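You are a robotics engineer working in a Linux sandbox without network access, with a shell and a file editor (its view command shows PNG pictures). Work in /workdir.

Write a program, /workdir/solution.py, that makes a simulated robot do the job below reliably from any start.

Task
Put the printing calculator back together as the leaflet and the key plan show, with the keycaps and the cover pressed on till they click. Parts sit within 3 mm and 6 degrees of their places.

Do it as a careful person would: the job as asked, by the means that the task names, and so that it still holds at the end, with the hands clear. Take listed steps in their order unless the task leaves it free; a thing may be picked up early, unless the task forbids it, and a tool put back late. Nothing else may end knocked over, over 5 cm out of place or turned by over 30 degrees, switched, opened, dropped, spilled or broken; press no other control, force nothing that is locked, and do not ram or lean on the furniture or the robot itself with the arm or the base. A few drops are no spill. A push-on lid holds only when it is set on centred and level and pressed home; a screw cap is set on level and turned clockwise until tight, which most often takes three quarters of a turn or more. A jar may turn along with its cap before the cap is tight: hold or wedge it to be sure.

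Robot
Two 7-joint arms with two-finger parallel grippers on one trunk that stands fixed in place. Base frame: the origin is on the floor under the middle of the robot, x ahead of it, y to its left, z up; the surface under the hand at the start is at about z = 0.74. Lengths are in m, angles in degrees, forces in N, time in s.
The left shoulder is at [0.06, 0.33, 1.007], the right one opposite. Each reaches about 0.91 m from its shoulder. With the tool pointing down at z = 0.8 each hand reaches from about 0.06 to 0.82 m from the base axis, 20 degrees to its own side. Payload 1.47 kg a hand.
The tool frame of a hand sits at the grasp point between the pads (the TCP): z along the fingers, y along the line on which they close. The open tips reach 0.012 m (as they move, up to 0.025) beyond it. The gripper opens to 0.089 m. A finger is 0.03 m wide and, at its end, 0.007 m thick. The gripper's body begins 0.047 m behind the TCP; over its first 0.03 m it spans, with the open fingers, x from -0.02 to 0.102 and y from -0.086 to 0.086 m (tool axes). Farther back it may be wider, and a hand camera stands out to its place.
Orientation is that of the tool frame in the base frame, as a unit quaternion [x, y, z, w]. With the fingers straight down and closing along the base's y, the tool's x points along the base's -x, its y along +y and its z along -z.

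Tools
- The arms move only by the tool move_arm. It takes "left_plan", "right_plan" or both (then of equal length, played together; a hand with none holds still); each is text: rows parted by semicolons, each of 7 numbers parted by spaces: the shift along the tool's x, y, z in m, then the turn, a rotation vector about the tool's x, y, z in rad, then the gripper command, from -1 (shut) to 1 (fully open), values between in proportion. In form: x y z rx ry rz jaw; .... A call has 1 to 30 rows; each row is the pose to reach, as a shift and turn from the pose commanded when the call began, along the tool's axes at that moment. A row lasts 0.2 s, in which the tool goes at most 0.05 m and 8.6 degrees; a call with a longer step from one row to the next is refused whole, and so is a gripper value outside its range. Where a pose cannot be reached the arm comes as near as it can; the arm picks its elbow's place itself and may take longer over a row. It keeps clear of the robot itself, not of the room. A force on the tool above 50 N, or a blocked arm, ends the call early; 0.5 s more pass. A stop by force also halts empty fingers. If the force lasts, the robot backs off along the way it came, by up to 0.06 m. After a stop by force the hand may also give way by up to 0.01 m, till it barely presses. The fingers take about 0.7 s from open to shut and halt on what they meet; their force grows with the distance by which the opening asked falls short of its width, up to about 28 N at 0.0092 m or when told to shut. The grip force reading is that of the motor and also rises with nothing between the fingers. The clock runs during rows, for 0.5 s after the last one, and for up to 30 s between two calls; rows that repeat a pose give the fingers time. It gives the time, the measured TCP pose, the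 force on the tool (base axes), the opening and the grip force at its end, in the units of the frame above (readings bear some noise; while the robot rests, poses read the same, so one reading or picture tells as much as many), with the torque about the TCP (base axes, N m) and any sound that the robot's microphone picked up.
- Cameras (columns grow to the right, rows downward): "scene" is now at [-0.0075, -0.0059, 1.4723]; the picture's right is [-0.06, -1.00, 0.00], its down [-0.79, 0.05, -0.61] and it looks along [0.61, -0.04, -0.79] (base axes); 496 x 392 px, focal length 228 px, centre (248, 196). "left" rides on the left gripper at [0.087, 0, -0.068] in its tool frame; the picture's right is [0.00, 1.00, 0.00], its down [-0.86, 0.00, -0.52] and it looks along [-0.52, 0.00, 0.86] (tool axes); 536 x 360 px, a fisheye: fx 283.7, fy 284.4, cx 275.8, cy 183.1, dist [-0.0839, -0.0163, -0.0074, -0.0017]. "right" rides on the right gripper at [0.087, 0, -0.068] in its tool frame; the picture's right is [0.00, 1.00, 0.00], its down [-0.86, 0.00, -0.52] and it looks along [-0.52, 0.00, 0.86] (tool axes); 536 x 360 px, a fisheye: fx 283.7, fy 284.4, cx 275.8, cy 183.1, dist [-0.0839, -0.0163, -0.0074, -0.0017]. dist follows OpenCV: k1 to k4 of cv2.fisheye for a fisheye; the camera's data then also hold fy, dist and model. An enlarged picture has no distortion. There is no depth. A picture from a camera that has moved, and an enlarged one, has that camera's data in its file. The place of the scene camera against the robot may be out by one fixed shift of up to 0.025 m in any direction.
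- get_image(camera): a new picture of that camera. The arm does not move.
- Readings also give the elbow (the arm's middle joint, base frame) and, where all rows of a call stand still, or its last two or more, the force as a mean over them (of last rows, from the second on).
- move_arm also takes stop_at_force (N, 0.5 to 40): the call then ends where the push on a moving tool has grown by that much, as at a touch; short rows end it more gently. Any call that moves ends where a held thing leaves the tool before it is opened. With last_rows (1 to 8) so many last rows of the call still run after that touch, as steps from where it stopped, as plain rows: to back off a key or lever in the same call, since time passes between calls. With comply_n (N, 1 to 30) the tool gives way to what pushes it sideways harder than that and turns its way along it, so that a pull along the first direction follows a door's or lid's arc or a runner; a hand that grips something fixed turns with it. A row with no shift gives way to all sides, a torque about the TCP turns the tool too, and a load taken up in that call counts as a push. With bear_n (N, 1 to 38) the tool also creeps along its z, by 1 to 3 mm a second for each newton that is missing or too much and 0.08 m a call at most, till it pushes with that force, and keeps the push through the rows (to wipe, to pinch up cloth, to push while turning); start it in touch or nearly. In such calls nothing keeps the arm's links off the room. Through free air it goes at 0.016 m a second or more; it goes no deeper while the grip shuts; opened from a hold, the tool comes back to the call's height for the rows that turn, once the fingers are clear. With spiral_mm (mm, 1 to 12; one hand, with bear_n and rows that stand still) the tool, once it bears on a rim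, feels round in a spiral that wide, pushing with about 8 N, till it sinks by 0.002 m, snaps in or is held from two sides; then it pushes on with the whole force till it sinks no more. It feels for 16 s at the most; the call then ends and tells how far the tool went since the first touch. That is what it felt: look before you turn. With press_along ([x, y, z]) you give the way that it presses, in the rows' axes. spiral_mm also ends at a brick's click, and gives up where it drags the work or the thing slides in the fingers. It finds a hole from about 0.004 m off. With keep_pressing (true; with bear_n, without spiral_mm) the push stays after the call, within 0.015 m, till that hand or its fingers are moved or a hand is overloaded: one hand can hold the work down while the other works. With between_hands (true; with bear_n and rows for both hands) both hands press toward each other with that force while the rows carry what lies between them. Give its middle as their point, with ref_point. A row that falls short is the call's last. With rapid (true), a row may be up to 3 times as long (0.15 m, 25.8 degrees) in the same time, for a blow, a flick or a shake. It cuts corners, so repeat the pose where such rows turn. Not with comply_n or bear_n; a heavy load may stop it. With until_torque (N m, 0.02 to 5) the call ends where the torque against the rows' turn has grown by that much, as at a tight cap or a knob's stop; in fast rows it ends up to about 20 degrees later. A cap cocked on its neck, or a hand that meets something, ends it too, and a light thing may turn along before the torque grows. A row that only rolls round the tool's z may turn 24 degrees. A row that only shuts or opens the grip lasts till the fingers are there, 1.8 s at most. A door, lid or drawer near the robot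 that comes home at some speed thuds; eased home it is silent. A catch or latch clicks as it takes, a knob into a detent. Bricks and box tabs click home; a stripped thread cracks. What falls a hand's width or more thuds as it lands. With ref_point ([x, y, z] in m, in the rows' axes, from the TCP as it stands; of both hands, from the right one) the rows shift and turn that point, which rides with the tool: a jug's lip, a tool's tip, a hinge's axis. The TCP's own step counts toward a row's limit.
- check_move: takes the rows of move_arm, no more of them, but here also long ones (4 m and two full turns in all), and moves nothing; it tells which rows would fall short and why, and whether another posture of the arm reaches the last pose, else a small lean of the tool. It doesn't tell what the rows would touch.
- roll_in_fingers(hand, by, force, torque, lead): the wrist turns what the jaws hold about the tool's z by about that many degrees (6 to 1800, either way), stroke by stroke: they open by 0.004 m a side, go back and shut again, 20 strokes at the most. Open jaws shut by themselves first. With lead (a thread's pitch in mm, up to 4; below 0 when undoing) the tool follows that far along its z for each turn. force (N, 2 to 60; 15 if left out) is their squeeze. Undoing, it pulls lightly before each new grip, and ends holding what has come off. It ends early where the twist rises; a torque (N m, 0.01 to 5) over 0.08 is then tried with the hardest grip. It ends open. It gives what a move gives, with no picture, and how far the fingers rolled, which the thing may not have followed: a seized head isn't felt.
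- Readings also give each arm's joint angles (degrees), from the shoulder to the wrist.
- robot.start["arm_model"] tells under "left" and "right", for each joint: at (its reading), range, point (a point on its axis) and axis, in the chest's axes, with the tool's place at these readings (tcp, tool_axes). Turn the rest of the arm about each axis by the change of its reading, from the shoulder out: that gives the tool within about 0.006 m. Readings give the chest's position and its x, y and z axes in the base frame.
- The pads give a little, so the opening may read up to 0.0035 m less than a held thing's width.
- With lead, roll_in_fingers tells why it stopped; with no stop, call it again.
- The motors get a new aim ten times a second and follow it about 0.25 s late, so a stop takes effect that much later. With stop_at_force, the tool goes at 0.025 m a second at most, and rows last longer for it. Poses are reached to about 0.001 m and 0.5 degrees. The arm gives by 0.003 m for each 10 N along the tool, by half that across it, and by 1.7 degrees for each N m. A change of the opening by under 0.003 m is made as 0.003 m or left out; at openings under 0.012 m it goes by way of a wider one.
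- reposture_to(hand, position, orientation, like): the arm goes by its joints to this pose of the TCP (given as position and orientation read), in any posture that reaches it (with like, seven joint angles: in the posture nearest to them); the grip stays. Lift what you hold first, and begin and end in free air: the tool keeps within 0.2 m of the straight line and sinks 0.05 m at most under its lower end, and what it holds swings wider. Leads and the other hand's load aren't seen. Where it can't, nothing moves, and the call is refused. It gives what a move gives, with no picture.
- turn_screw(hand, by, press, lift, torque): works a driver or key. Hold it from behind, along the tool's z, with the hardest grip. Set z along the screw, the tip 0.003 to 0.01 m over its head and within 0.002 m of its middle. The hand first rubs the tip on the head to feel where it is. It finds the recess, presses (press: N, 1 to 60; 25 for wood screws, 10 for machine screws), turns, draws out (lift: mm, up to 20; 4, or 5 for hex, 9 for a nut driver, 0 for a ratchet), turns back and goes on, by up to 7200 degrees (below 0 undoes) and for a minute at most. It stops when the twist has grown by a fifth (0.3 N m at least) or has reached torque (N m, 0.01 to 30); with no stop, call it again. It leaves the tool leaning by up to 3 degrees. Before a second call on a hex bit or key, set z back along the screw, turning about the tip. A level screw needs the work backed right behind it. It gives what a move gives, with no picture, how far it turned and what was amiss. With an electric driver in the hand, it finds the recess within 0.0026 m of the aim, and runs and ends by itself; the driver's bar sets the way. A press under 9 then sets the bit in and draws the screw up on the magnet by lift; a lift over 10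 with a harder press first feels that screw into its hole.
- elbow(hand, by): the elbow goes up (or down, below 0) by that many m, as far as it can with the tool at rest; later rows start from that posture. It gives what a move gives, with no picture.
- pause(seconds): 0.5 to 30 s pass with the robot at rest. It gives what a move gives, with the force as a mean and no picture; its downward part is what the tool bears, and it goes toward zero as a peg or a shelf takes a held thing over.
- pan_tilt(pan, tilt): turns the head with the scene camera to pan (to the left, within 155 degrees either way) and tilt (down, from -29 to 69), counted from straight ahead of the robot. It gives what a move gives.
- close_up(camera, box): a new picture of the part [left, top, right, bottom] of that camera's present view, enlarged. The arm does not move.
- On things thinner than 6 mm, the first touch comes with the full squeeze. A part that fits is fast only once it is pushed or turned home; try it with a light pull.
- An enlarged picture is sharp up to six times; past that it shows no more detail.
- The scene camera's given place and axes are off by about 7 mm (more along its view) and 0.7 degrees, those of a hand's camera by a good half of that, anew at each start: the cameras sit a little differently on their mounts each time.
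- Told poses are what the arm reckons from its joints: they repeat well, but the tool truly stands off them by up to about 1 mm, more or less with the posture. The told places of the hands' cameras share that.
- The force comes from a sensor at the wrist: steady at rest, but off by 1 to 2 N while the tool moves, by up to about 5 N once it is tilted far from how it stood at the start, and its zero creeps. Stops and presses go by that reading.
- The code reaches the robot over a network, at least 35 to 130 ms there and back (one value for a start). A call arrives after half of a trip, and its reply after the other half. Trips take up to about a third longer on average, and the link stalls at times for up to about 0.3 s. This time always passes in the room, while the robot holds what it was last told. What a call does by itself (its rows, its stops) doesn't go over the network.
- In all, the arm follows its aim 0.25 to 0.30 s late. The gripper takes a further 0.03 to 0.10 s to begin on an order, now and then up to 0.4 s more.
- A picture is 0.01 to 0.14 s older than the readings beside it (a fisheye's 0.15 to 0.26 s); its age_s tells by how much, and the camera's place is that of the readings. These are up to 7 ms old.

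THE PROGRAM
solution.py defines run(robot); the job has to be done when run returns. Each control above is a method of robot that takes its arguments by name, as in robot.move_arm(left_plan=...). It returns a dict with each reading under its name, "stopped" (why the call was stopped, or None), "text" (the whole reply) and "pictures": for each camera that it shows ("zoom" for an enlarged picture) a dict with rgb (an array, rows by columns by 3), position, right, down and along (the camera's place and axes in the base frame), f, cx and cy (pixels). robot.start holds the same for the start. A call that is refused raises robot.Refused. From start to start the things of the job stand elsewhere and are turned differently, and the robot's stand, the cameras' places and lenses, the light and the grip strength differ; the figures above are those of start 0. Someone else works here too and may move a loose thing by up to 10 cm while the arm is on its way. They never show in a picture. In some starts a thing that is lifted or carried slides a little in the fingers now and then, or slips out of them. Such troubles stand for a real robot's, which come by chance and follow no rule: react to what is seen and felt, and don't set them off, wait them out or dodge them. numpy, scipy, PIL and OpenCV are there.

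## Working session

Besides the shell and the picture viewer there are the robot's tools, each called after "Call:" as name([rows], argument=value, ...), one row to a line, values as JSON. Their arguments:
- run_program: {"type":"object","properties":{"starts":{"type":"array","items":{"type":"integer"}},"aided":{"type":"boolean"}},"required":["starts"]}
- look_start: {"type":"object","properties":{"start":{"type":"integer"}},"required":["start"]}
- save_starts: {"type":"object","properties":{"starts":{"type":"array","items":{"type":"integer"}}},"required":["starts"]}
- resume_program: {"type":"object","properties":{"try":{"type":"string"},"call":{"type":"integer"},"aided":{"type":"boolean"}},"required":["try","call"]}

Start 0 reads:
time: 0.0
left_position: [0.5393, 0.3122, 1.0062]
left_orientation: [0.0, 1.0, 0.0, 0.001]
left_contact_force: [0.0, 0.0, 0.0]
left_torque: [0.0, 0.0, 0.0]
left_finger_gap: 0.0888
left_grasp_force: 0.1
left_joint angles: [103.5, -39.3, -80.8, 107.3, -39.2, 82.2, -148.4]
left_elbow: [0.1521, 0.4919, 1.2391]
right_position: [0.3713, -0.1224, 1.0971]
right_orientation: [0.0, 1.0, 0.0, 0.0]
right_contact_force: [0.0, 0.0, 0.0]
right_torque: [0.0, 0.0, 0.0]
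right_finger_gap: 0.0888
right_grasp_force: 0.0
right_joint angles: [59.6, -21.5, -20.6, 115.3, -7.5, 85.0, -139.1]
right_elbow: [0.0449, -0.3919, 1.298]
chest position: [-0.0, 0.0001, 1.0071]
chest axes: [[1.0, -0.0002, 0.0], [0.0002, 1.0, 0.0], [0.0, 0.0, 1.0]]
head pan, tilt: [-3.6, 52.6]
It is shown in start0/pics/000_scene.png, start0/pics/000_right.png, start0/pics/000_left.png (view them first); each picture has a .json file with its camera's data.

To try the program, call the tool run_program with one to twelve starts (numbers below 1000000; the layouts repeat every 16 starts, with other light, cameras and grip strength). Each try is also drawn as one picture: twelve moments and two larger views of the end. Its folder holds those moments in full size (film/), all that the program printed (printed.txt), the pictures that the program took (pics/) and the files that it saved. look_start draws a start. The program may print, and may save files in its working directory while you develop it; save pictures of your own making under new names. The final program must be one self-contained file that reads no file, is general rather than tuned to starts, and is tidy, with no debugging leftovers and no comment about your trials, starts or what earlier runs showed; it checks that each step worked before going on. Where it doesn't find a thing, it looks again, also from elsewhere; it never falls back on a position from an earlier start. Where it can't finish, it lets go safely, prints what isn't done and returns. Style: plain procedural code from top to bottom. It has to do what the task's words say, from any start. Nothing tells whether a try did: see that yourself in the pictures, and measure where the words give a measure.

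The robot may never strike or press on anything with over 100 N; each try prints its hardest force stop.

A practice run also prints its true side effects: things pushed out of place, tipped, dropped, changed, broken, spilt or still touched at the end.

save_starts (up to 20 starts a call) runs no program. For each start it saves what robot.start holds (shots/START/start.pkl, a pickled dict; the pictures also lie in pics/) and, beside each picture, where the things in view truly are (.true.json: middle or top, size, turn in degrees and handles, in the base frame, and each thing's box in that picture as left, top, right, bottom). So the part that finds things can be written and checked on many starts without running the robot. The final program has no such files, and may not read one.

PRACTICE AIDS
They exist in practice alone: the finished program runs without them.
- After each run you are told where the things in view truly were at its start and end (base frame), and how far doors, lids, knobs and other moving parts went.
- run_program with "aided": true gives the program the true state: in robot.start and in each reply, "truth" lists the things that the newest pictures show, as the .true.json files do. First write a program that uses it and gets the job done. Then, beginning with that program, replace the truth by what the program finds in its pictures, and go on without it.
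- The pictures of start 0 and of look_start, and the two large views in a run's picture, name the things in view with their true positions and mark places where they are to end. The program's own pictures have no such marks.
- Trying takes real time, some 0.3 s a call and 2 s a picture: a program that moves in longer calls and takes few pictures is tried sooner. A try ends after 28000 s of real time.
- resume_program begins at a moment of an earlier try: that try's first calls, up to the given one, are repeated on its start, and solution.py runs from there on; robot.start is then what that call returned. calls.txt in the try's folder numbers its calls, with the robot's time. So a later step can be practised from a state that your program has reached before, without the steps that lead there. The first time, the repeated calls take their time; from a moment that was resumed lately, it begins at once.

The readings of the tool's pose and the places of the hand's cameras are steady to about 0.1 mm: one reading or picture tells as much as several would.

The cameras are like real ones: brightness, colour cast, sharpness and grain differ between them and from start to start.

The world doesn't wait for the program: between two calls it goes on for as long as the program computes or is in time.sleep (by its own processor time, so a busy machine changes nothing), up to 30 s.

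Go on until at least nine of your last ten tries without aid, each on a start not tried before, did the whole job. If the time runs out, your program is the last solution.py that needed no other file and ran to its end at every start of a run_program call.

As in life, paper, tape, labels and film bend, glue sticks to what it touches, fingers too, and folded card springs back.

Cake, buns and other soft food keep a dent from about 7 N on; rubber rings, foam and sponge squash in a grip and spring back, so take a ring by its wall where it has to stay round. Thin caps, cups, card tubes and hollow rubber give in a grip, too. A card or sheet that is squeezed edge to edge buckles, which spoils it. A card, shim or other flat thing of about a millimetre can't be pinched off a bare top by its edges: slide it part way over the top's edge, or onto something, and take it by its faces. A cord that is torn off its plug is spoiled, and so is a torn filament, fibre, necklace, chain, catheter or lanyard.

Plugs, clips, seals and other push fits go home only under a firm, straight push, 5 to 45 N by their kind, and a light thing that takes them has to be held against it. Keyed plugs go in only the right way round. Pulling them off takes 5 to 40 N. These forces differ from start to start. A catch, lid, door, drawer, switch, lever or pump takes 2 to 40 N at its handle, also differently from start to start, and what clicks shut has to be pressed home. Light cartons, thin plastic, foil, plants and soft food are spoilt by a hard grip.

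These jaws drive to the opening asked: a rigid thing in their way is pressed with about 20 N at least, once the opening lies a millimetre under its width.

```bash
cd /workdir; ls -laR . | head -50; for f in start0/pics/*.json; do echo $f; cat $f; echo; done; nproc; free -g; python3 -c "import sys, numpy, scipy, cv2, PIL; print(sys.version, numpy.__version__, scipy.__version__, cv2.__version__, PIL.__version__)"
```

```text
.:
total 16
drwxr-xr-x  4 agent agent 4096 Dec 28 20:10 .
drwxr-xr-x 22 root  root  4096 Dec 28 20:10 ..
drwxr-xr-x  2 agent agent 4096 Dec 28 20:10 pics
drwxr-xr-x  3 agent agent 4096 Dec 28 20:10 start0

./pics:
total 8
drwxr-xr-x 2 agent agent 4096 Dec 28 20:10 .
drwxr-xr-x 4 agent agent 4096 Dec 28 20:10 ..

./start0:
total 12
drwxr-xr-x 3 agent agent 4096 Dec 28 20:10 .
drwxr-xr-x 4 agent agent 4096 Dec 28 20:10 ..
drwxr-xr-x 2 agent agent 4096 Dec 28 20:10 pics

./start0/pics:
total 860
drwxr-xr-x 2 agent agent   4096 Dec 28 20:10 .
drwxr-xr-x 3 agent agent   4096 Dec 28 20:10 ..
-rw-r--r-- 1 agent agent    275 Jan  1  1970 000_left.json
-rw-r--r-- 1 agent agent 310658 Jan  1  1970 000_left.png
-rw-r--r-- 1 agent agent    277 Jan  1  1970 000_right.json
-rw-r--r-- 1 agent agent 281060 Jan  1  1970 000_right.png
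-rw-r--r-- 1 agent agent    198 Jan  1  1970 000_scene.json
-rw-r--r-- 1 agent agent 265426 Jan  1  1970 000_scene.png
start0/pics/000_left.json
{"position": [0.4523, 0.3121, 1.0727], "right": [-0.0002, 1.0, 0.0007], "down": [0.8551, -0.0001, 0.5186], "along": [0.5186, 0.0008, -0.8551], "f": 283.7, "cx": 275.8, "cy": 183.1, "fy": 284.4, "dist": [-0.0839, -0.0163, -0.0074, -0.0017], "model": "fisheye", "age_s": 0.219}
start0/pics/000_right.json
{"position": [0.2841, -0.1215, 1.1653], "right": [-0.0004, 1.0, -0.0008], "down": [0.8561, 0.0008, 0.5168], "along": [0.5168, -0.0005, -0.8561], "f": 283.7, "cx": 275.8, "cy": 183.1, "fy": 284.4, "dist": [-0.0839, -0.0163, -0.0074, -0.0017], "model": "fisheye", "age_s": 0.216}
start0/pics/000_scene.json
{"position": [-0.0075, -0.0059, 1.4723], "right": [-0.0622, -0.9981, 0.0], "down": [-0.793, 0.0494, -0.6071], "along": [0.606, -0.0378, -0.7946], "f": 228.0, "cx": 248.0, "cy": 196.0, "age_s": 0.03}
2
               total        used        free      shared  buff/cache   available
Mem:               3           0           3           0           0           3
Swap:              0           0           0
3.13.15 (main, Aug  5 2026, 12:25:43) [GCC 15.3.0] 2.3.5 1.16.1 4.12.0 12.3.0
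```

View /workdir/start0/pics/000_scene.png

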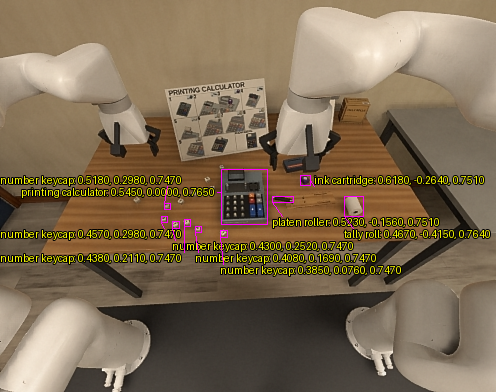

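View /workdir/start0/pics/000_right.png

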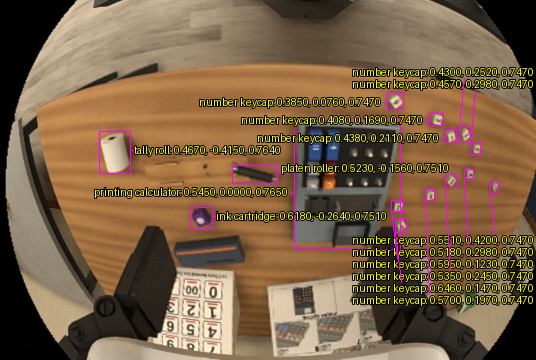

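View /workdir/start0/pics/000_left.png

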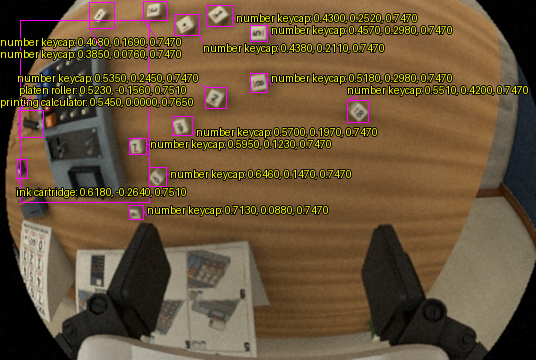

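Call:
save_starts(starts=[0,1,2,3,4,5,6,7,8,9,10,11,12,13,14,15])

```text
shots/0: start.pkl, pics/000_scene.true.json, pics/000_right.true.json, pics/000_left.true.json
shots/1: start.pkl, pics/000_scene.true.json, pics/000_right.true.json, pics/000_left.true.json
shots/2: start.pkl, pics/000_scene.true.json, pics/000_right.true.json, pics/000_left.true.json
shots/3: start.pkl, pics/000_scene.true.json, pics/000_right.true.json, pics/000_left.true.json
shots/4: start.pkl, pics/000_scene.true.json, pics/000_right.true.json, pics/000_left.true.json
shots/5: start.pkl, pics/000_scene.true.json, pics/000_right.true.json, pics/000_left.true.json
shots/6: start.pkl, pics/000_scene.true.json, pics/000_right.true.json, pics/000_left.true.json
shots/7: start.pkl, pics/000_scene.true.json, pics/000_right.true.json, pics/000_left.true.json
shots/8: start.pkl, pics/000_scene.true.json, pics/000_right.true.json, pics/000_left.true.json
shots/9: start.pkl, pics/000_scene.true.json, pics/000_right.true.json, pics/000_left.true.json
shots/10: start.pkl, pics/000_scene.true.json, pics/000_right.true.json, pics/000_left.true.json
shots/11: start.pkl, pics/000_scene.true.json, pics/000_right.true.json, pics/000_left.true.json
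shots/12: start.pkl, pics/000_scene.true.json, pics/000_right.true.json, pics/000_left.true.json
shots/13: start.pkl, pics/000_scene.true.json, pics/000_right.true.json, pics/000_left.true.json
shots/14: start.pkl, pics/000_scene.true.json, pics/000_right.true.json, pics/000_left.true.json
shots/15: start.pkl, pics/000_scene.true.json, pics/000_right.true.json, pics/000_left.true.json
```

```bash
cd /workdir; ls shots/0 shots/0/pics; cat shots/0/pics/000_scene.true.json; echo; cat shots/0/pics/000_right.true.json; python3 -c "
import pickle
s=pickle.load(open('shots/0/start.pkl','rb'))
for k,v in s.items():
    if k=='pictures':
        for c,p in v.items(): print(c,{kk:(vv if kk!='rgb' else vv.shape) for kk,vv in p.items()})
    else: print(k,repr(v))
"
```

```text
shots/0:
pics
start.pkl

shots/0/pics:
000_left.json
000_left.png
000_left.true.json
000_right.json
000_right.png
000_right.true.json
000_scene.json
000_scene.png
000_scene.true.json
{"time_s": 0.0, "things": [{"name": "printing calculator", "centre": [0.545, 0.0, 0.765], "size": [0.17, 0.244, 0.051], "yaw": -90.0, "tilt": 0, "foot_top_z": [0.74, 0.791], "box": [221, 169, 267, 224]}, {"name": "platen roller", "centre": [0.523, -0.156, 0.751], "size": [0.082, 0.016, 0.016], "yaw": 69.0, "tilt": 13, "foot_top_z": [0.738, 0.765], "box": [272, 196, 293, 202]}, {"name": "ink cartridge", "centre": [0.618, -0.264, 0.751], "size": [0.026, 0.03, 0.022], "yaw": 113.0, "tilt": 0, "foot_top_z": [0.74, 0.762], "box": [300, 175, 310, 185]}, {"name": "tally roll", "centre": [0.467, -0.415, 0.764], "size": [0.057, 0.048, 0.048], "yaw": 0.0, "tilt": 0, "foot_top_z": [0.74, 0.788], "box": [344, 196, 363, 216]}, {"name": "number keycap", "centre": [0.457, 0.298, 0.747], "size": [0.018, 0.018, 0.015], "yaw": -180.0, "tilt": 0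, "foot_top_z": [0.74, 0.755], "box": [161, 216, 167, 222]}, {"name": "number keycap", "centre": [0.551, 0.42, 0.747], "size": [0.018, 0.018, 0.015], "yaw": -39.0, "tilt": 0, "foot_top_z": [0.74, 0.755]}, {"name": "number keycap", "centre": [0.43, 0.252, 0.747], "size": [0.018, 0.018, 0.015], "yaw": 34.0, "tilt": 0, "foot_top_z": [0.74, 0.755], "box": [172, 221, 179, 228]}, {"name": "number keycap", "centre": [0.518, 0.298, 0.747], "size": [0.018, 0.018, 0.015], "yaw": 9.0, "tilt": 0, "foot_top_z": [0.74, 0.755], "box": [164, 203, 170, 209]}, {"name": "number keycap", "centre": [0.408, 0.169, 0.747], "size": [0.018, 0.018, 0.015], "yaw": -5.0, "tilt": 0, "foot_top_z": [0.74, 0.755], "box": [195, 226, 201, 232]}, {"name": "number keycap", "centre": [0.595, 0.123, 0.747], "size": [0.018, 0.018, 0.015], "yaw": 92.0, "tilt": 0, "foot_top_z": [0.74, 0.755]}, {"name": "number keycap", "centre": [0.438, 0.211, 0.747], "size": [0.018, 0.018, 0.015], "yaw": 115.0, "tilt": 0, "foot_top_z": [0.74, 0.755], "box": [184, 219, 190, 226]}, {"name": "number keycap", "centre": [0.385, 0.076, 0.747], "size": [0.018, 0.018, 0.015], "yaw": -138.0, "tilt": 0, "foot_top_z": [0.74, 0.755], "box": [220, 230, 227, 237]}, {"name": "number keycap", "centre": [0.713, 0.088, 0.747], "size": [0.018, 0.018, 0.015], "yaw": -178.0, "tilt": 0, "foot_top_z": [0.74, 0.755]}, {"name": "number keycap", "centre": [0.535, 0.245, 0.747], "size": [0.018, 0.018, 0.015], "yaw": 59.0, "tilt": 0, "foot_top_z": [0.74, 0.755]}, {"name": "number keycap", "centre": [0.646, 0.147, 0.747], "size": [0.018, 0.018, 0.015], "yaw": -52.0, "tilt": 0, "foot_top_z": [0.74, 0.755]}, {"name": "number keycap", "centre": [0.57, 0.197, 0.747], "size": [0.018, 0.018, 0.015], "yaw": -78.0, "tilt": 0, "foot_top_z": [0.74, 0.755]}]}
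{"time_s": 0.0, "things": [{"name": "printing calculator", "centre": [0.545, 0.0, 0.765], "size": [0.17, 0.244, 0.051], "yaw": -90.0, "tilt": 0, "foot_top_z": [0.74, 0.791], "box": [294, 118, 400, 249]}, {"name": "platen roller", "centre": [0.523, -0.156, 0.751], "size": [0.082, 0.016, 0.016], "yaw": 69.0, "tilt": 13, "foot_top_z": [0.738, 0.765], "box": [232, 165, 277, 183]}, {"name": "ink cartridge", "centre": [0.618, -0.264, 0.751], "size": [0.026, 0.03, 0.022], "yaw": 113.0, "tilt": 0, "foot_top_z": [0.74, 0.762], "box": [191, 207, 212, 229]}, {"name": "tally roll", "centre": [0.467, -0.415, 0.764], "size": [0.057, 0.048, 0.048], "yaw": 0.0, "tilt": 0, "foot_top_z": [0.74, 0.788], "box": [99, 131, 130, 173]}, {"name": "number keycap", "centre": [0.457, 0.298, 0.747], "size": [0.018, 0.018, 0.015], "yaw": -180.0, "tilt": 0, "foot_top_z": [0.74, 0.755], "box": [470, 142, 481, 154]}, {"name": "number keycap", "centre": [0.551, 0.42, 0.747], "size": [0.018, 0.018, 0.015], "yaw": -39.0, "tilt": 0, "foot_top_z": [0.74, 0.755], "box": [490, 181, 498, 192]}, {"name": "number keycap", "centre": [0.43, 0.252, 0.747], "size": [0.018, 0.018, 0.015], "yaw": 34.0, "tilt": 0, "foot_top_z": [0.74, 0.755], "box": [459, 127, 470, 142]}, {"name": "number keycap", "centre": [0.518, 0.298, 0.747], "size": [0.018, 0.018, 0.015], "yaw": 9.0, "tilt": 0, "foot_top_z": [0.74, 0.755], "box": [464, 169, 473, 178]}, {"name": "number keycap", "centre": [0.408, 0.169, 0.747], "size": [0.018, 0.018, 0.015], "yaw": -5.0, "tilt": 0, "foot_top_z": [0.74, 0.755], "box": [429, 113, 443, 125]}, {"name": "number keycap", "centre": [0.595, 0.123, 0.747], "size": [0.018, 0.018, 0.015], "yaw": 92.0, "tilt": 0, "foot_top_z": [0.74, 0.755], "box": [391, 200, 403, 211]}, {"name": "number keycap", "centre": [0.438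, 0.211, 0.747], "size": [0.018, 0.018, 0.015], "yaw": 115.0, "tilt": 0, "foot_top_z": [0.74, 0.755], "box": [445, 129, 456, 143]}, {"name": "number keycap", "centre": [0.385, 0.076, 0.747], "size": [0.018, 0.018, 0.015], "yaw": -138.0, "tilt": 0, "foot_top_z": [0.74, 0.755], "box": [387, 92, 403, 109]}, {"name": "number keycap", "centre": [0.713, 0.088, 0.747], "size": [0.018, 0.018, 0.015], "yaw": -178.0, "tilt": 0, "foot_top_z": [0.74, 0.755]}, {"name": "number keycap", "centre": [0.535, 0.245, 0.747], "size": [0.018, 0.018, 0.015], "yaw": 59.0, "tilt": 0, "foot_top_z": [0.74, 0.755], "box": [445, 174, 456, 187]}, {"name": "number keycap", "centre": [0.646, 0.147, 0.747], "size": [0.018, 0.018, 0.015], "yaw": -52.0, "tilt": 0, "foot_top_z": [0.74, 0.755], "box": [395, 219, 407, 232]}, {"name": "number keycap", "centre": [0.57, 0.197, 0.747], "size": [0.018, 0.018, 0.015], "yaw": -78.0, "tilt": 0, "foot_top_z": [0.74, 0.755], "box": [425, 188, 434, 200]}]}stopped None
text 'time: 0.0\nleft_position: [0.5393, 0.3122, 1.0062]\nleft_orientation: [0.0, 1.0, 0.0, 0.001]\nleft_contact_force: [0.0, 0.0, 0.0]\nleft_torque: [0.0, 0.0, 0.0]\nleft_finger_gap: 0.0888\nleft_grasp_force: 0.1\nleft_joint angles: [103.5, -39.3, -80.8, 107.3, -39.2, 82.2, -148.4]\nleft_elbow: [0.1521, 0.4919, 1.2391]\nright_position: [0.3713, -0.1224, 1.0971]\nright_orientation: [0.0, 1.0, 0.0, 0.0]\nright_contact_force: [0.0, 0.0, 0.0]\nright_torque: [0.0, 0.0, 0.0]\nright_finger_gap: 0.0888\nright_grasp_force: 0.0\nright_joint angles: [59.6, -21.5, -20.6, 115.3, -7.5, 85.0, -139.1]\nright_elbow: [0.0449, -0.3919, 1.298]\nchest position: [-0.0, 0.0001, 1.0071]\nchest axes: [[1.0, -0.0002, 0.0], [0.0002, 1.0, 0.0], [0.0, 0.0, 1.0]]\nhead pan, tilt: [-3.6, 52.6]'
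time 0.0
left_position [0.5393, 0.3122, 1.0062]
left_orientation [0.0, 1.0, 0.0, 0.001]
left_contact_force [0.0, 0.0, 0.0]
left_torque [0.0, 0.0, 0.0]
left_finger_gap 0.0888
left_grasp_force 0.1
left_joint angles [103.5, -39.3, -80.8, 107.3, -39.2, 82.2, -148.4]
left_elbow [0.1521, 0.4919, 1.2391]
right_position [0.3713, -0.1224, 1.0971]
right_orientation [0.0, 1.0, 0.0, 0.0]
right_contact_force [0.0, 0.0, 0.0]
right_torque [0.0, 0.0, 0.0]
right_finger_gap 0.0888
right_grasp_force 0.0
right_joint angles [59.6, -21.5, -20.6, 115.3, -7.5, 85.0, -139.1]
right_elbow [0.0449, -0.3919, 1.298]
chest position [-0.0, 0.0001, 1.0071]
chest axes [[1.0, -0.0002, 0.0], [0.0002, 1.0, 0.0], [0.0, 0.0, 1.0]]
head pan, tilt [-3.6, 52.6]
scene {'position': array([-0.0075, -0.0059,  1.4723]), 'right': array([-0.0622, -0.9981,  0.    ]), 'down': array([-0.793 ,  0.0494, -0.6071]), 'along': array([ 0.606 , -0.0378, -0.7946]), 'f': 228.0, 'cx': 248.0, 'cy': 196.0, 'age_s': 0.03, 'rgb': (392, 496, 3)}
right {'position': array([ 0.2841, -0.1215,  1.1653]), 'right': array([-4.e-04,  1.e+00, -8.e-04]), 'down': array([8.561e-01, 8.000e-04, 5.168e-01]), 'along': array([ 5.168e-01, -5.000e-04, -8.561e-01]), 'f': 283.7, 'cx': 275.8, 'cy': 183.1, 'fy': 284.4, 'dist': array([-0.0839, -0.0163, -0.0074, -0.0017]), 'model': 'fisheye', 'age_s': 0.216, 'rgb': (360, 536, 3)}
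left {'position': array([0.4523, 0.3121, 1.0727]), 'right': array([-2.e-04,  1.e+00,  7.e-04]), 'down': array([ 8.551e-01, -1.000e-04,  5.186e-01]), 'along': array([ 5.186e-01,  8.000e-04, -8.551e-01]), 'f': 283.7, 'cx': 275.8, 'cy': 183.1, 'fy': 284.4, 'dist': array([-0.0839, -0.0163, -0.0074, -0.0017]), 'model': 'fisheye', 'age_s': 0.219, 'rgb': (360, 536, 3)}
arm_model {'left': {'at': [103.49, -39.26, -80.81, 107.33, -39.16, 82.21, -148.43], 'range': [[-175.0, 175.0], [-116.0, 118.0], [-175.0, 175.0], [-3.0, 181.0], [-175.0, 175.0], [-95.0, 178.0], [-175.0, 175.0]], 'point': [[0.06, 0.33, 0.0], [0.06, 0.33, 0.0], [0.1032, 0.5103, 0.2269], [0.1521, 0.4919, 0.2322], [0.4739, 0.352, 0.2458], [0.4739, 0.352, 0.2458], [0.5389, 0.3123, 0.1489]], 'axis': [[0.0, 0.0, -1.0], [0.9724, -0.2332, 0.0], [-0.1476, -0.6153, -0.7743], [0.3336, 0.7061, -0.6247], [-0.8449, 0.5179, 0.1342], [0.5228, 0.8525, 0.0014], [-0.0019, -0.0005, 1.0]], 'slides': [False, False, False, False, False, False, False], 'tcp': [0.5392, 0.3123, -0.0008], 'tool_axes': [[-1.0, -0.0009, -0.0019], [-0.0009, 1.0, 0.0005], [0.0019, 0.0005, -1.0]]}, 'right': {'at': [59.56, -21.48, -20.58, 115.34, -7.45, 84.97, -139.1], 'range': [[-175.0, 175.0], [-116.0, 118.0], [-175.0, 175.0], [-3.0, 181.0], [-175.0, 175.0], [-95.0, 178.0], [-175.0, 175.0]], 'point': [[0.06, -0.33, 0.0], [0.06, -0.33, 0.0], [0.0056, -0.4225, 0.2726], [0.0447, -0.3924, 0.2906], [0.3141, -0.1719, 0.3369], [0.3141, -0.1719, 0.3369], [0.3714, -0.1222, 0.2399]], 'axis': [[0.0, 0.0, 1.0], [-0.8621, 0.5067, 0.0], [-0.1856, -0.3157, 0.9305], [-0.6413, 0.7564, 0.1288], [0.7523, 0.6529, -0.0884], [-0.6555, 0.7552, -0.0005], [-0.0002, -0.0008, -1.0]], 'slides': [False, False, False, False, False, False, False], 'tcp': [0.3714, -0.1223, 0.0901], 'tool_axes':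 [[-1.0, -0.001, 0.0002], [-0.001, 1.0, -0.0008], [-0.0002, -0.0008, -1.0]]}}
```

```bash
cd /workdir; mkdir -p tmp; cat > tmp/mont.py <<'E'
import pickle, numpy as np, cv2
ims=[]
for i in range(16):
    s=pickle.load(open(f'shots/{i}/start.pkl','rb'))
    im=s['pictures']['scene']['rgb'][40:300].copy()
    cv2.putText(im,str(i),(5,25),0,0.8,(255,255,0),2)
    ims.append(im)
for k in range(2):
    m=np.vstack([np.hstack(ims[k*8+r*2:k*8+r*2+2]) for r in range(4)])
    m=cv2.resize(m,None,fx=1.5,fy=1.5,interpolation=cv2.INTER_CUBIC)
    cv2.imwrite(f'tmp/scenes{k}.png',m[...,::-1])
E
python3 tmp/mont.py
```

```text
(no output)
```

View /workdir/tmp/scenes0.png

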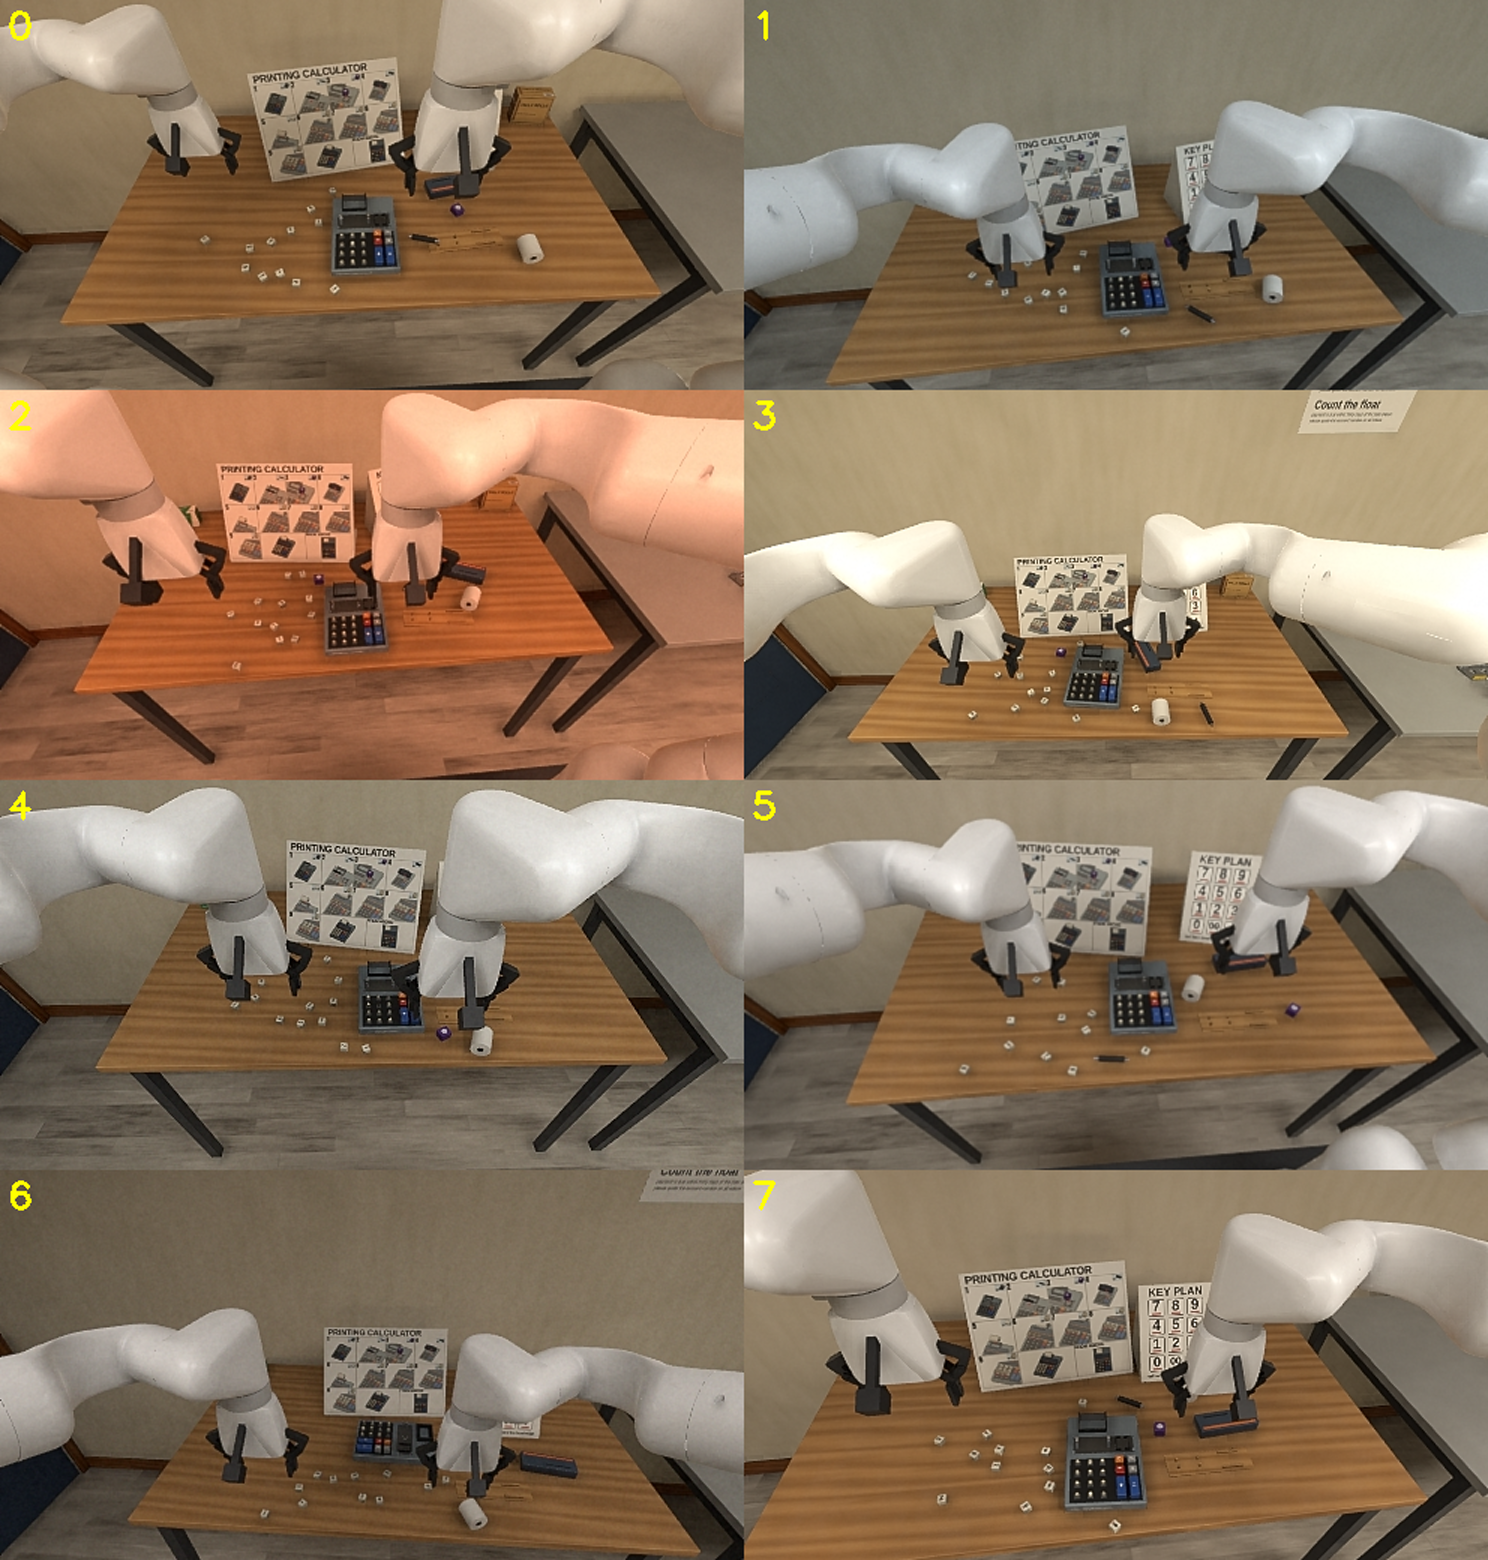

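View /workdir/tmp/scenes1.png

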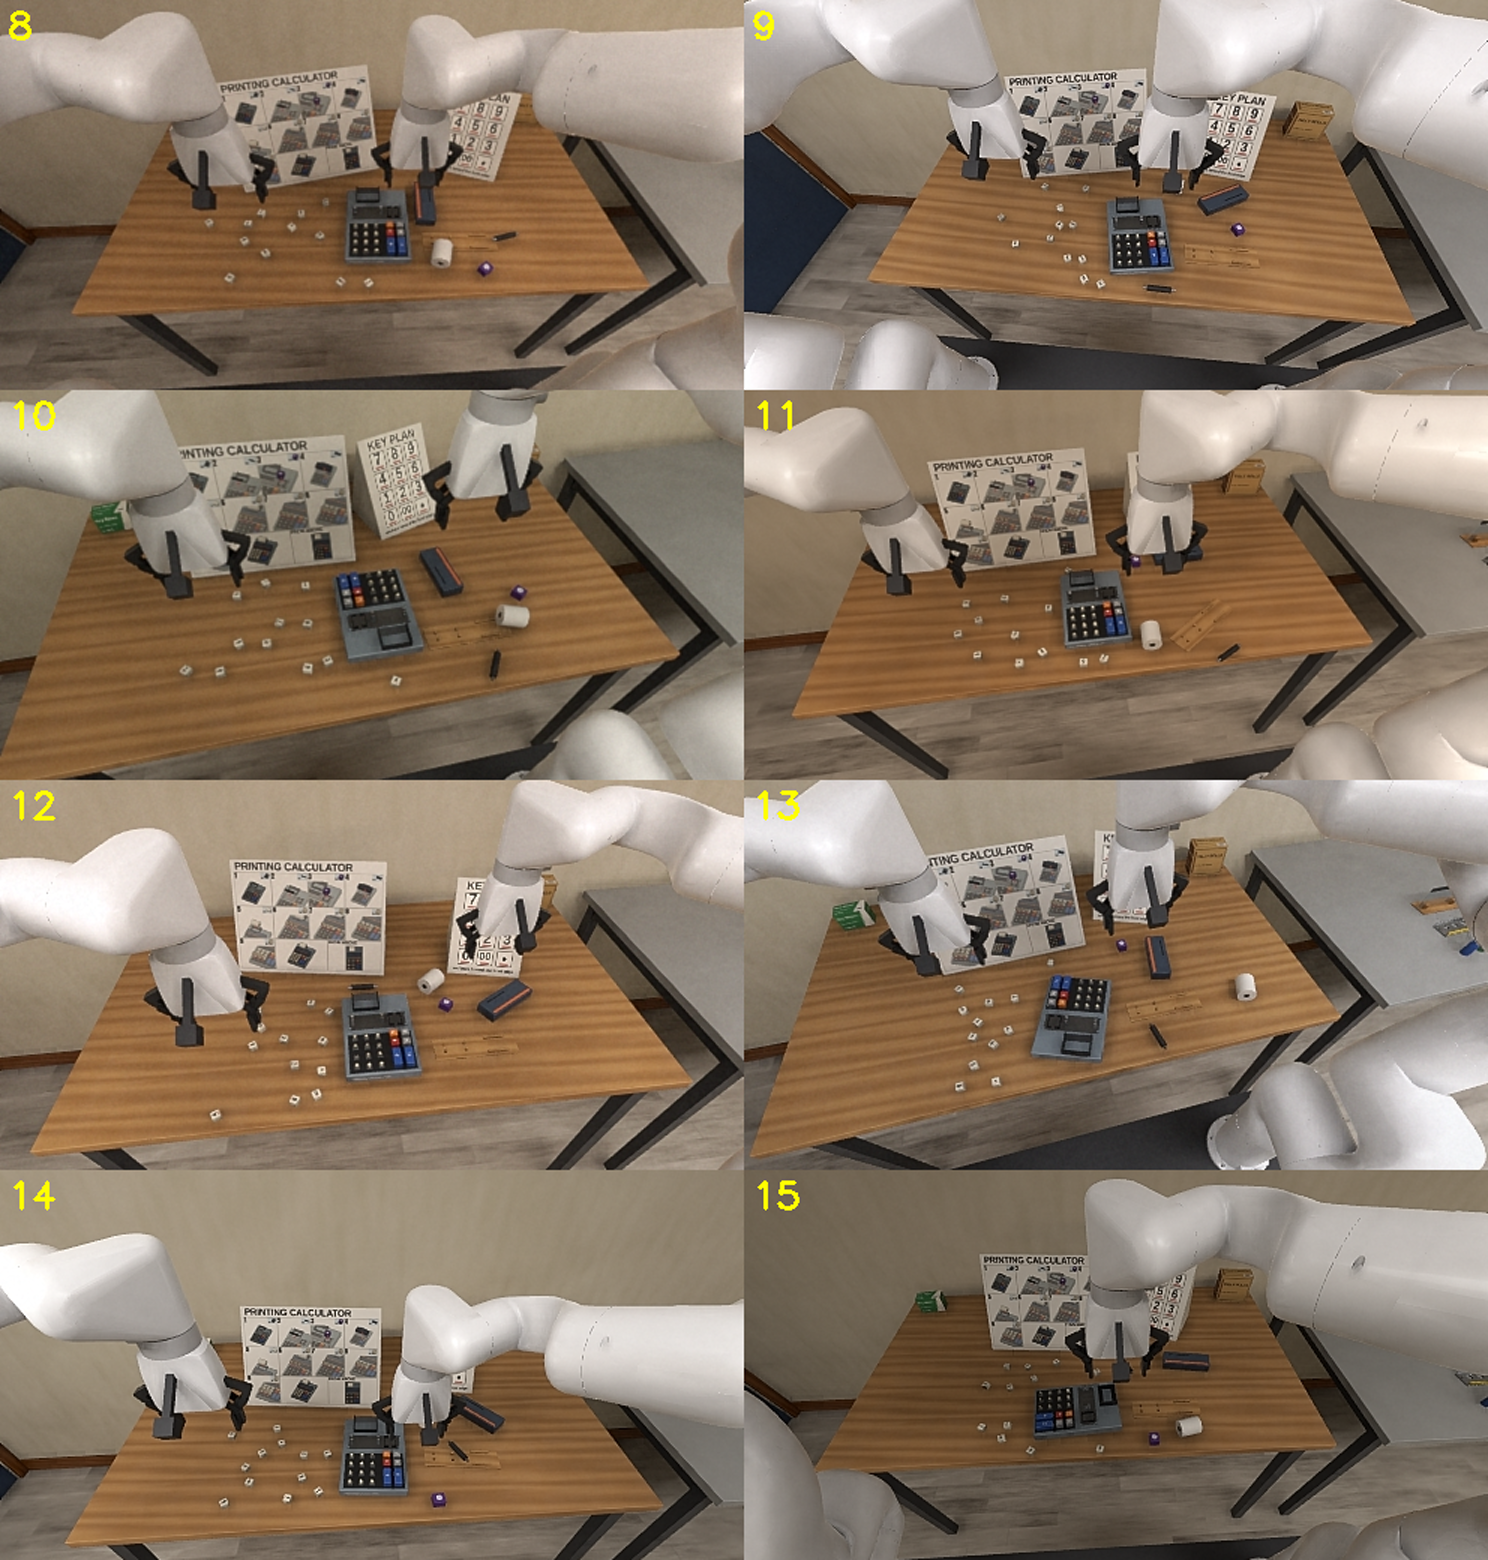

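```bash
cd /workdir; cat > tmp/tr.py <<'E'
import json,glob,pickle
for i in range(16):
    T={}
    for c in ['scene','left','right']:
        for t in json.load(open(f'shots/{i}/pics/000_{c}.true.json'))['things']:
            T[(t['name'],tuple(t['centre']))]=t
    s=pickle.load(open(f'shots/{i}/start.pkl','rb'))
    print('---',i, s['left_position'],s['right_position'],s['chest position'], s['pictures']['scene']['f'], s['pictures']['left']['f'])
    keys=[]
    for k,t in sorted(T.items()):
        if t['name']=='number keycap': keys.append((t['centre'][0],t['centre'][1],t['tilt']) if t['tilt'] else (t['centre'][0],t['centre'][1]))
        else: print(' ',t['name'],t['centre'],t['size'],t['yaw'],t['tilt'],t['foot_top_z'], {a:b for a,b in t.items() if a not in ('name','centre','size','yaw','tilt','foot_top_z','box')})
    print('  keys',len(keys),keys)
E
python3 tmp/tr.py
```

```text
--- 0 [0.5393, 0.3122, 1.0062] [0.3713, -0.1224, 1.0971] [-0.0, 0.0001, 1.0071] 228.0 283.7
  ink cartridge [0.618, -0.264, 0.751] [0.026, 0.03, 0.022] 113.0 0 [0.74, 0.762] {}
  platen roller [0.523, -0.156, 0.751] [0.082, 0.016, 0.016] 69.0 13 [0.738, 0.765] {}
  printing calculator [0.545, 0.0, 0.765] [0.17, 0.244, 0.051] -90.0 0 [0.74, 0.791] {}
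  tally roll [0.467, -0.415, 0.764] [0.057, 0.048, 0.048] 0.0 0 [0.74, 0.788] {}
  keys 12 [(0.385, 0.076), (0.408, 0.169), (0.43, 0.252), (0.438, 0.211), (0.457, 0.298), (0.518, 0.298), (0.535, 0.245), (0.551, 0.42), (0.57, 0.197), (0.595, 0.123), (0.646, 0.147), (0.713, 0.088)]
--- 1 [0.4467, 0.1206, 0.9988] [0.4031, -0.2265, 1.0304] [0.0001, -0.0, 1.0069] 220.8 283.7
  ink cartridge [0.724, -0.261, 0.751] [0.026, 0.03, 0.022] -169.0 0 [0.74, 0.762] {}
  platen roller [0.46, -0.278, 0.748] [0.082, 0.016, 0.016] 48.0 0 [0.74, 0.756] {}
  printing calculator [0.594, -0.117, 0.765] [0.17, 0.244, 0.051] -92.0 0 [0.74, 0.791] {}
  tally roll [0.504, -0.488, 0.764] [0.057, 0.048, 0.048] 156.0 0 [0.74, 0.788] {}
  keys 12 [(0.431, -0.079), (0.513, 0.071), (0.552, 0.164), (0.567, 0.074), (0.57, 0.119), (0.583, 0.228), (0.621, 0.276), (0.648, 0.033), (0.654, 0.326), (0.682, 0.174), (0.684, 0.109), (0.704, 0.012)]
--- 2 [0.3874, 0.253, 1.0988] [0.3792, -0.0982, 1.0707] [0.0002, 0.0001, 1.0069] 220.5 283.7
  ink cartridge [0.775, 0.093, 0.751] [0.026, 0.03, 0.022] -179.0 0 [0.74, 0.762] {}
  platen roller [0.732, -0.197, 0.748] [0.082, 0.016, 0.016] -49.0 0 [0.74, 0.756] {}
  printing calculator [0.602, -0.012, 0.765] [0.17, 0.244, 0.051] -90.0 0 [0.74, 0.791] {}
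  tally roll [0.633, -0.356, 0.766] [0.057, 0.048, 0.048] -28.0 5 [0.739, 0.793] {}
  keys 12 [(0.469, 0.299), (0.542, 0.154), (0.543, 0.196), (0.594, 0.216), (0.608, 0.263), (0.626, 0.112), (0.65, 0.347), (0.68, 0.202), (0.696, 0.122), (0.697, 0.275), (0.806, 0.193), (0.808, 0.148)]
--- 3 [0.3906, 0.2489, 1.0671] [0.4546, -0.0868, 1.0524] [-0.0, 0.0001, 1.0069] 196.3 283.7
  ink cartridge [0.76, 0.196, 0.751] [0.026, 0.03, 0.022] -12.0 0 [0.74, 0.762] {}
  platen roller [0.5, -0.265, 0.748] [0.082, 0.016, 0.016] -170.0 0 [0.74, 0.756] {}
  printing calculator [0.647, 0.063, 0.765] [0.17, 0.244, 0.051] -95.0 0 [0.74, 0.791] {}
  tally roll [0.498, -0.13, 0.764] [0.057, 0.048, 0.048] -1.0 0 [0.74, 0.788] {}
  keys 12 [(0.488, 0.114), (0.503, 0.419), (0.519, -0.059), (0.526, 0.3), (0.55, 0.217), (0.583, 0.266), (0.592, 0.217), (0.653, 0.317), (0.658, 0.392), (0.663, 0.212), (0.739, 0.339), (0.808, 0.132)]
--- 4 [0.4364, 0.155, 1.0611] [0.3684, -0.1328, 1.0773] [-0.0, -0.0, 1.0071] 237.9 283.7
  ink cartridge [0.569, -0.207, 0.751] [0.026, 0.03, 0.022] -154.0 0 [0.74, 0.762] {}
  platen roller [0.843, -0.266, 0.748] [0.082, 0.016, 0.016] -59.0 0 [0.74, 0.756] {}
  printing calculator [0.697, -0.073, 0.765] [0.17, 0.244, 0.051] -89.0 0 [0.74, 0.791] {}
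  tally roll [0.535, -0.294, 0.764] [0.057, 0.048, 0.048] -19.0 0 [0.74, 0.788] {}
  keys 12 [(0.527, -0.007), (0.533, 0.047), (0.61, 0.164), (0.617, 0.108), (0.624, 0.22), (0.671, 0.146), (0.678, 0.351), (0.687, 0.082), (0.706, 0.302), (0.768, 0.295), (0.773, 0.072), (0.866, 0.111)]
--- 5 [0.4418, 0.1375, 0.9926] [0.4239, -0.2737, 1.0213] [-0.0002, 0.0002, 1.0069] 227.3 283.7
  ink cartridge [0.504, -0.501, 0.751] [0.026, 0.03, 0.022] -139.0 0 [0.74, 0.762] {}
  platen roller [0.398, -0.011, 0.748] [0.082, 0.016, 0.016] 83.0 0 [0.74, 0.756] {}
  printing calculator [0.585, -0.103, 0.765] [0.17, 0.244, 0.051] -92.0 0 [0.74, 0.791] {}
  tally roll [0.591, -0.25, 0.764] [0.057, 0.048, 0.048] -27.0 0 [0.74, 0.788] {}
  keys 12 [(0.374, 0.082), (0.398, 0.339), (0.412, -0.096), (0.416, 0.146), (0.456, 0.24), (0.486, 0.048), (0.53, 0.111), (0.533, 0.244), (0.537, 0.032), (0.659, 0.114), (0.672, 0.185), (0.672, 0.281)]
--- 6 [0.4125, 0.2104, 1.0463] [0.4403, -0.1428, 1.0061] [0.0, 0.0003, 1.0069] 233.3 283.7
  ink cartridge [0.803, -0.21, 0.751] [0.026, 0.03, 0.022] -71.0 0 [0.74, 0.762] {}
  platen roller [0.75, -0.319, 0.748] [0.082, 0.016, 0.016] -136.0 0 [0.74, 0.756] {}
  printing calculator [0.807, -0.027, 0.765] [0.17, 0.244, 0.051] 179.0 0 [0.74, 0.791] {}
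  tally roll [0.544, -0.225, 0.764] [0.057, 0.048, 0.048] 20.0 0 [0.74, 0.788] {}
  keys 12 [(0.523, 0.299), (0.56, 0.211), (0.582, 0.01), (0.589, 0.056), (0.611, 0.233), (0.636, -0.121), (0.648, 0.143), (0.661, 0.19), (0.662, 0.083), (0.665, -0.173), (0.677, -0.007), (0.773, 0.276)]
--- 7 [0.4135, 0.2077, 1.0896] [0.4066, -0.2197, 1.0316] [0.0001, 0.0001, 1.007] 255.8 283.7
  ink cartridge [0.592, -0.205, 0.751] [0.026, 0.03, 0.022] 81.0 0 [0.74, 0.762] {}
  platen roller [0.696, -0.147, 0.748] [0.082, 0.016, 0.016] -122.0 0 [0.74, 0.756] {}
  printing calculator [0.515, -0.059, 0.765] [0.17, 0.244, 0.051] -94.0 0 [0.74, 0.791] {}
  tally roll [0.712, -0.306, 0.764] [0.057, 0.048, 0.048] 167.0 0 [0.74, 0.788] {}
  keys 12 [(0.356, -0.064), (0.419, 0.113), (0.458, 0.287), (0.463, 0.064), (0.507, 0.066), (0.529, 0.183), (0.557, 0.071), (0.566, 0.234), (0.575, 0.179), (0.619, 0.321), (0.625, 0.212), (0.705, -0.024)]
--- 8 [0.4177, 0.1988, 1.0324] [0.4708, -0.1359, 1.008] [-0.0, -0.0001, 1.0068] 219.8 283.7
  ink cartridge [0.403, -0.341, 0.751] [0.026, 0.03, 0.022] -148.0 0 [0.74, 0.762] {}
  platen roller [0.503, -0.423, 0.75] [0.082, 0.016, 0.016] 105.0 4 [0.739, 0.761] {}
  printing calculator [0.556, -0.075, 0.765] [0.17, 0.244, 0.051] -92.0 0 [0.74, 0.791] {}
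  tally roll [0.445, -0.234, 0.766] [0.057, 0.048, 0.048] 163.0 4 [0.74, 0.792] {}
  keys 12 [(0.378, -0.042), (0.385, 0.025), (0.41, 0.298), (0.479, 0.22), (0.522, 0.281), (0.529, 0.081), (0.564, 0.161), (0.58, 0.282), (0.589, 0.389), (0.611, 0.138), (0.618, 0.25), (0.653, 0.071)]
--- 9 [0.3964, 0.2386, 1.0712] [0.3881, -0.0537, 1.0777] [-0.0, -0.0001, 1.007] 202.1 283.7
  ink cartridge [0.527, -0.305, 0.751] [0.026, 0.03, 0.022] 119.0 0 [0.74, 0.762] {}
  platen roller [0.324, -0.079, 0.748] [0.082, 0.016, 0.016] -92.0 0 [0.74, 0.756] {}
  printing calculator [0.484, -0.017, 0.765] [0.17, 0.244, 0.051] -82.0 0 [0.74, 0.791] {}
  tally roll [0.674, -0.121, 0.764] [0.057, 0.048, 0.048] -102.0 0 [0.74, 0.788] {}
  keys 12 [(0.324, 0.071), (0.335, 0.117), (0.392, 0.13), (0.394, 0.171), (0.427, 0.326), (0.454, 0.232), (0.503, 0.215), (0.507, 0.175), (0.517, 0.396), (0.567, 0.226), (0.651, 0.291), (0.654, 0.158)]
--- 10 [0.4398, 0.1448, 1.0196] [0.4189, -0.2715, 1.0988] [-0.0, -0.0, 1.0069] 256.3 283.7
  ink cartridge [0.522, -0.513, 0.751] [0.026, 0.03, 0.022] 124.0 0 [0.74, 0.762] {}
  platen roller [0.343, -0.376, 0.748] [0.082, 0.016, 0.016] -32.0 0 [0.74, 0.756] {}
  printing calculator [0.53, -0.151, 0.765] [0.17, 0.244, 0.051] 89.0 0 [0.74, 0.791] {}
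  tally roll [0.447, -0.455, 0.767] [0.057, 0.048, 0.048] -103.0 8 [0.739, 0.795] {}
  keys 12 [(0.346, -0.155), (0.414, 0.021), (0.423, -0.023), (0.442, 0.202), (0.46, 0.273), (0.495, 0.102), (0.507, 0.164), (0.532, 0.009), (0.547, 0.071), (0.651, 0.001), (0.652, 0.168), (0.68, 0.097)]
--- 11 [0.4734, 0.2471, 1.0192] [0.4353, -0.1563, 1.0439] [0.0001, 0.0002, 1.0071] 233.9 283.7
  ink cartridge [0.761, -0.196, 0.751] [0.026, 0.03, 0.022] 87.0 0 [0.74, 0.762] {}
  platen roller [0.405, -0.366, 0.748] [0.082, 0.016, 0.016] -62.0 126 [0.737, 0.759] {}
  printer cover [0.774, -0.326, 0.754] [0.15, 0.056, 0.029] 93.0 0 [0.74, 0.769] {}
  printing calculator [0.595, -0.05, 0.765] [0.17, 0.244, 0.051] -90.0 0 [0.74, 0.791] {}
  tally roll [0.474, -0.182, 0.764] [0.057, 0.048, 0.048] -5.0 0 [0.74, 0.788] {}
  keys 11 [(0.428, -0.007), (0.431, -0.058), (0.448, 0.148), (0.471, 0.091), (0.485, 0.249), (0.535, 0.16), (0.559, 0.305), (0.598, 0.257), (0.613, 0.072), (0.662, 0.296), (0.666, 0.193)]
--- 12 [0.4225, 0.1888, 1.0293] [0.5743, -0.2988, 1.0097] [-0.0002, -0.0, 1.007] 251.2 283.7
  ink cartridge [0.675, -0.261, 0.751] [0.026, 0.03, 0.022] -43.0 0 [0.74, 0.762] {}
  platen roller [0.772, -0.051, 0.748] [0.082, 0.016, 0.016] -92.0 0 [0.74, 0.756] {}
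  printing calculator [0.593, -0.074, 0.765] [0.17, 0.244, 0.051] -91.0 0 [0.74, 0.791] {}
  tally roll [0.755, -0.237, 0.764] [0.057, 0.048, 0.048] 131.0 0 [0.74, 0.788] {}
  keys 12 [(0.423, 0.288), (0.439, 0.125), (0.448, 0.078), (0.508, 0.067), (0.532, 0.128), (0.593, 0.062), (0.599, 0.23), (0.612, 0.156), (0.656, 0.216), (0.688, 0.044), (0.712, 0.228), (0.724, 0.091)]
--- 13 [0.4425, 0.136, 1.0287] [0.4191, -0.1962, 1.0678] [-0.0, -0.0001, 1.007] 217.1 283.7
  ink cartridge [0.679, -0.246, 0.751] [0.026, 0.03, 0.022] -86.0 0 [0.74, 0.762] {}
  platen roller [0.35, -0.253, 0.748] [0.082, 0.016, 0.016] 10.0 0 [0.74, 0.756] {}
  printing calculator [0.455, -0.059, 0.765] [0.17, 0.244, 0.051] 70.0 0 [0.74, 0.791] {}
  tally roll [0.428, -0.529, 0.764] [0.057, 0.048, 0.048] 160.0 53 [0.731, 0.798] {}
  keys 12 [(0.326, 0.147), (0.334, 0.228), (0.381, 0.198), (0.427, 0.15), (0.459, 0.111), (0.461, 0.198), (0.502, 0.185), (0.55, 0.222), (0.558, 0.087), (0.561, 0.155), (0.626, 0.233), (0.663, -0.027)]
--- 14 [0.4045, 0.2258, 1.0859] [0.444, -0.1303, 0.9956] [0.0, 0.0, 1.0071] 230.2 283.7
  ink cartridge [0.435, -0.205, 0.751] [0.026, 0.03, 0.022] 2.0 0 [0.74, 0.762] {}
  platen roller [0.58, -0.289, 0.752] [0.082, 0.016, 0.016] -154.0 0 [0.744, 0.76] {}
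  printing calculator [0.581, -0.058, 0.765] [0.17, 0.244, 0.051] -94.0 0 [0.74, 0.791] {}
  tally roll [0.712, -0.214, 0.764] [0.057, 0.048, 0.048] 13.0 0 [0.74, 0.788] {}
  keys 12 [(0.461, 0.312), (0.464, 0.161), (0.478, 0.086), (0.518, 0.262), (0.522, 0.131), (0.565, 0.281), (0.596, 0.067), (0.597, 0.131), (0.612, 0.246), (0.642, 0.197), (0.682, 0.343), (0.701, 0.218)]
--- 15 [0.2975, 0.6531, 1.0737] [0.3888, -0.0463, 1.0731] [0.0001, 0.0, 1.0071] 204.3 283.7
  ink cartridge [0.43, -0.149, 0.751] [0.026, 0.03, 0.022] -91.0 0 [0.74, 0.762] {}
  platen roller [0.72, -0.096, 0.748] [0.082, 0.016, 0.016] -156.0 0 [0.74, 0.756] {}
  printing calculator [0.54, 0.064, 0.765] [0.17, 0.244, 0.051] -176.0 0 [0.74, 0.791] {}
  tally roll [0.457, -0.247, 0.764] [0.057, 0.048, 0.048] 102.0 0 [0.74, 0.788] {}
  keys 12 [(0.408, 0.0), (0.413, 0.185), (0.457, 0.271), (0.498, 0.333), (0.5, 0.261), (0.645, 0.277), (0.658, 0.354), (0.678, 0.206), (0.695, 0.003), (0.733, 0.232), (0.74, 0.302), (0.747, 0.138)]
```

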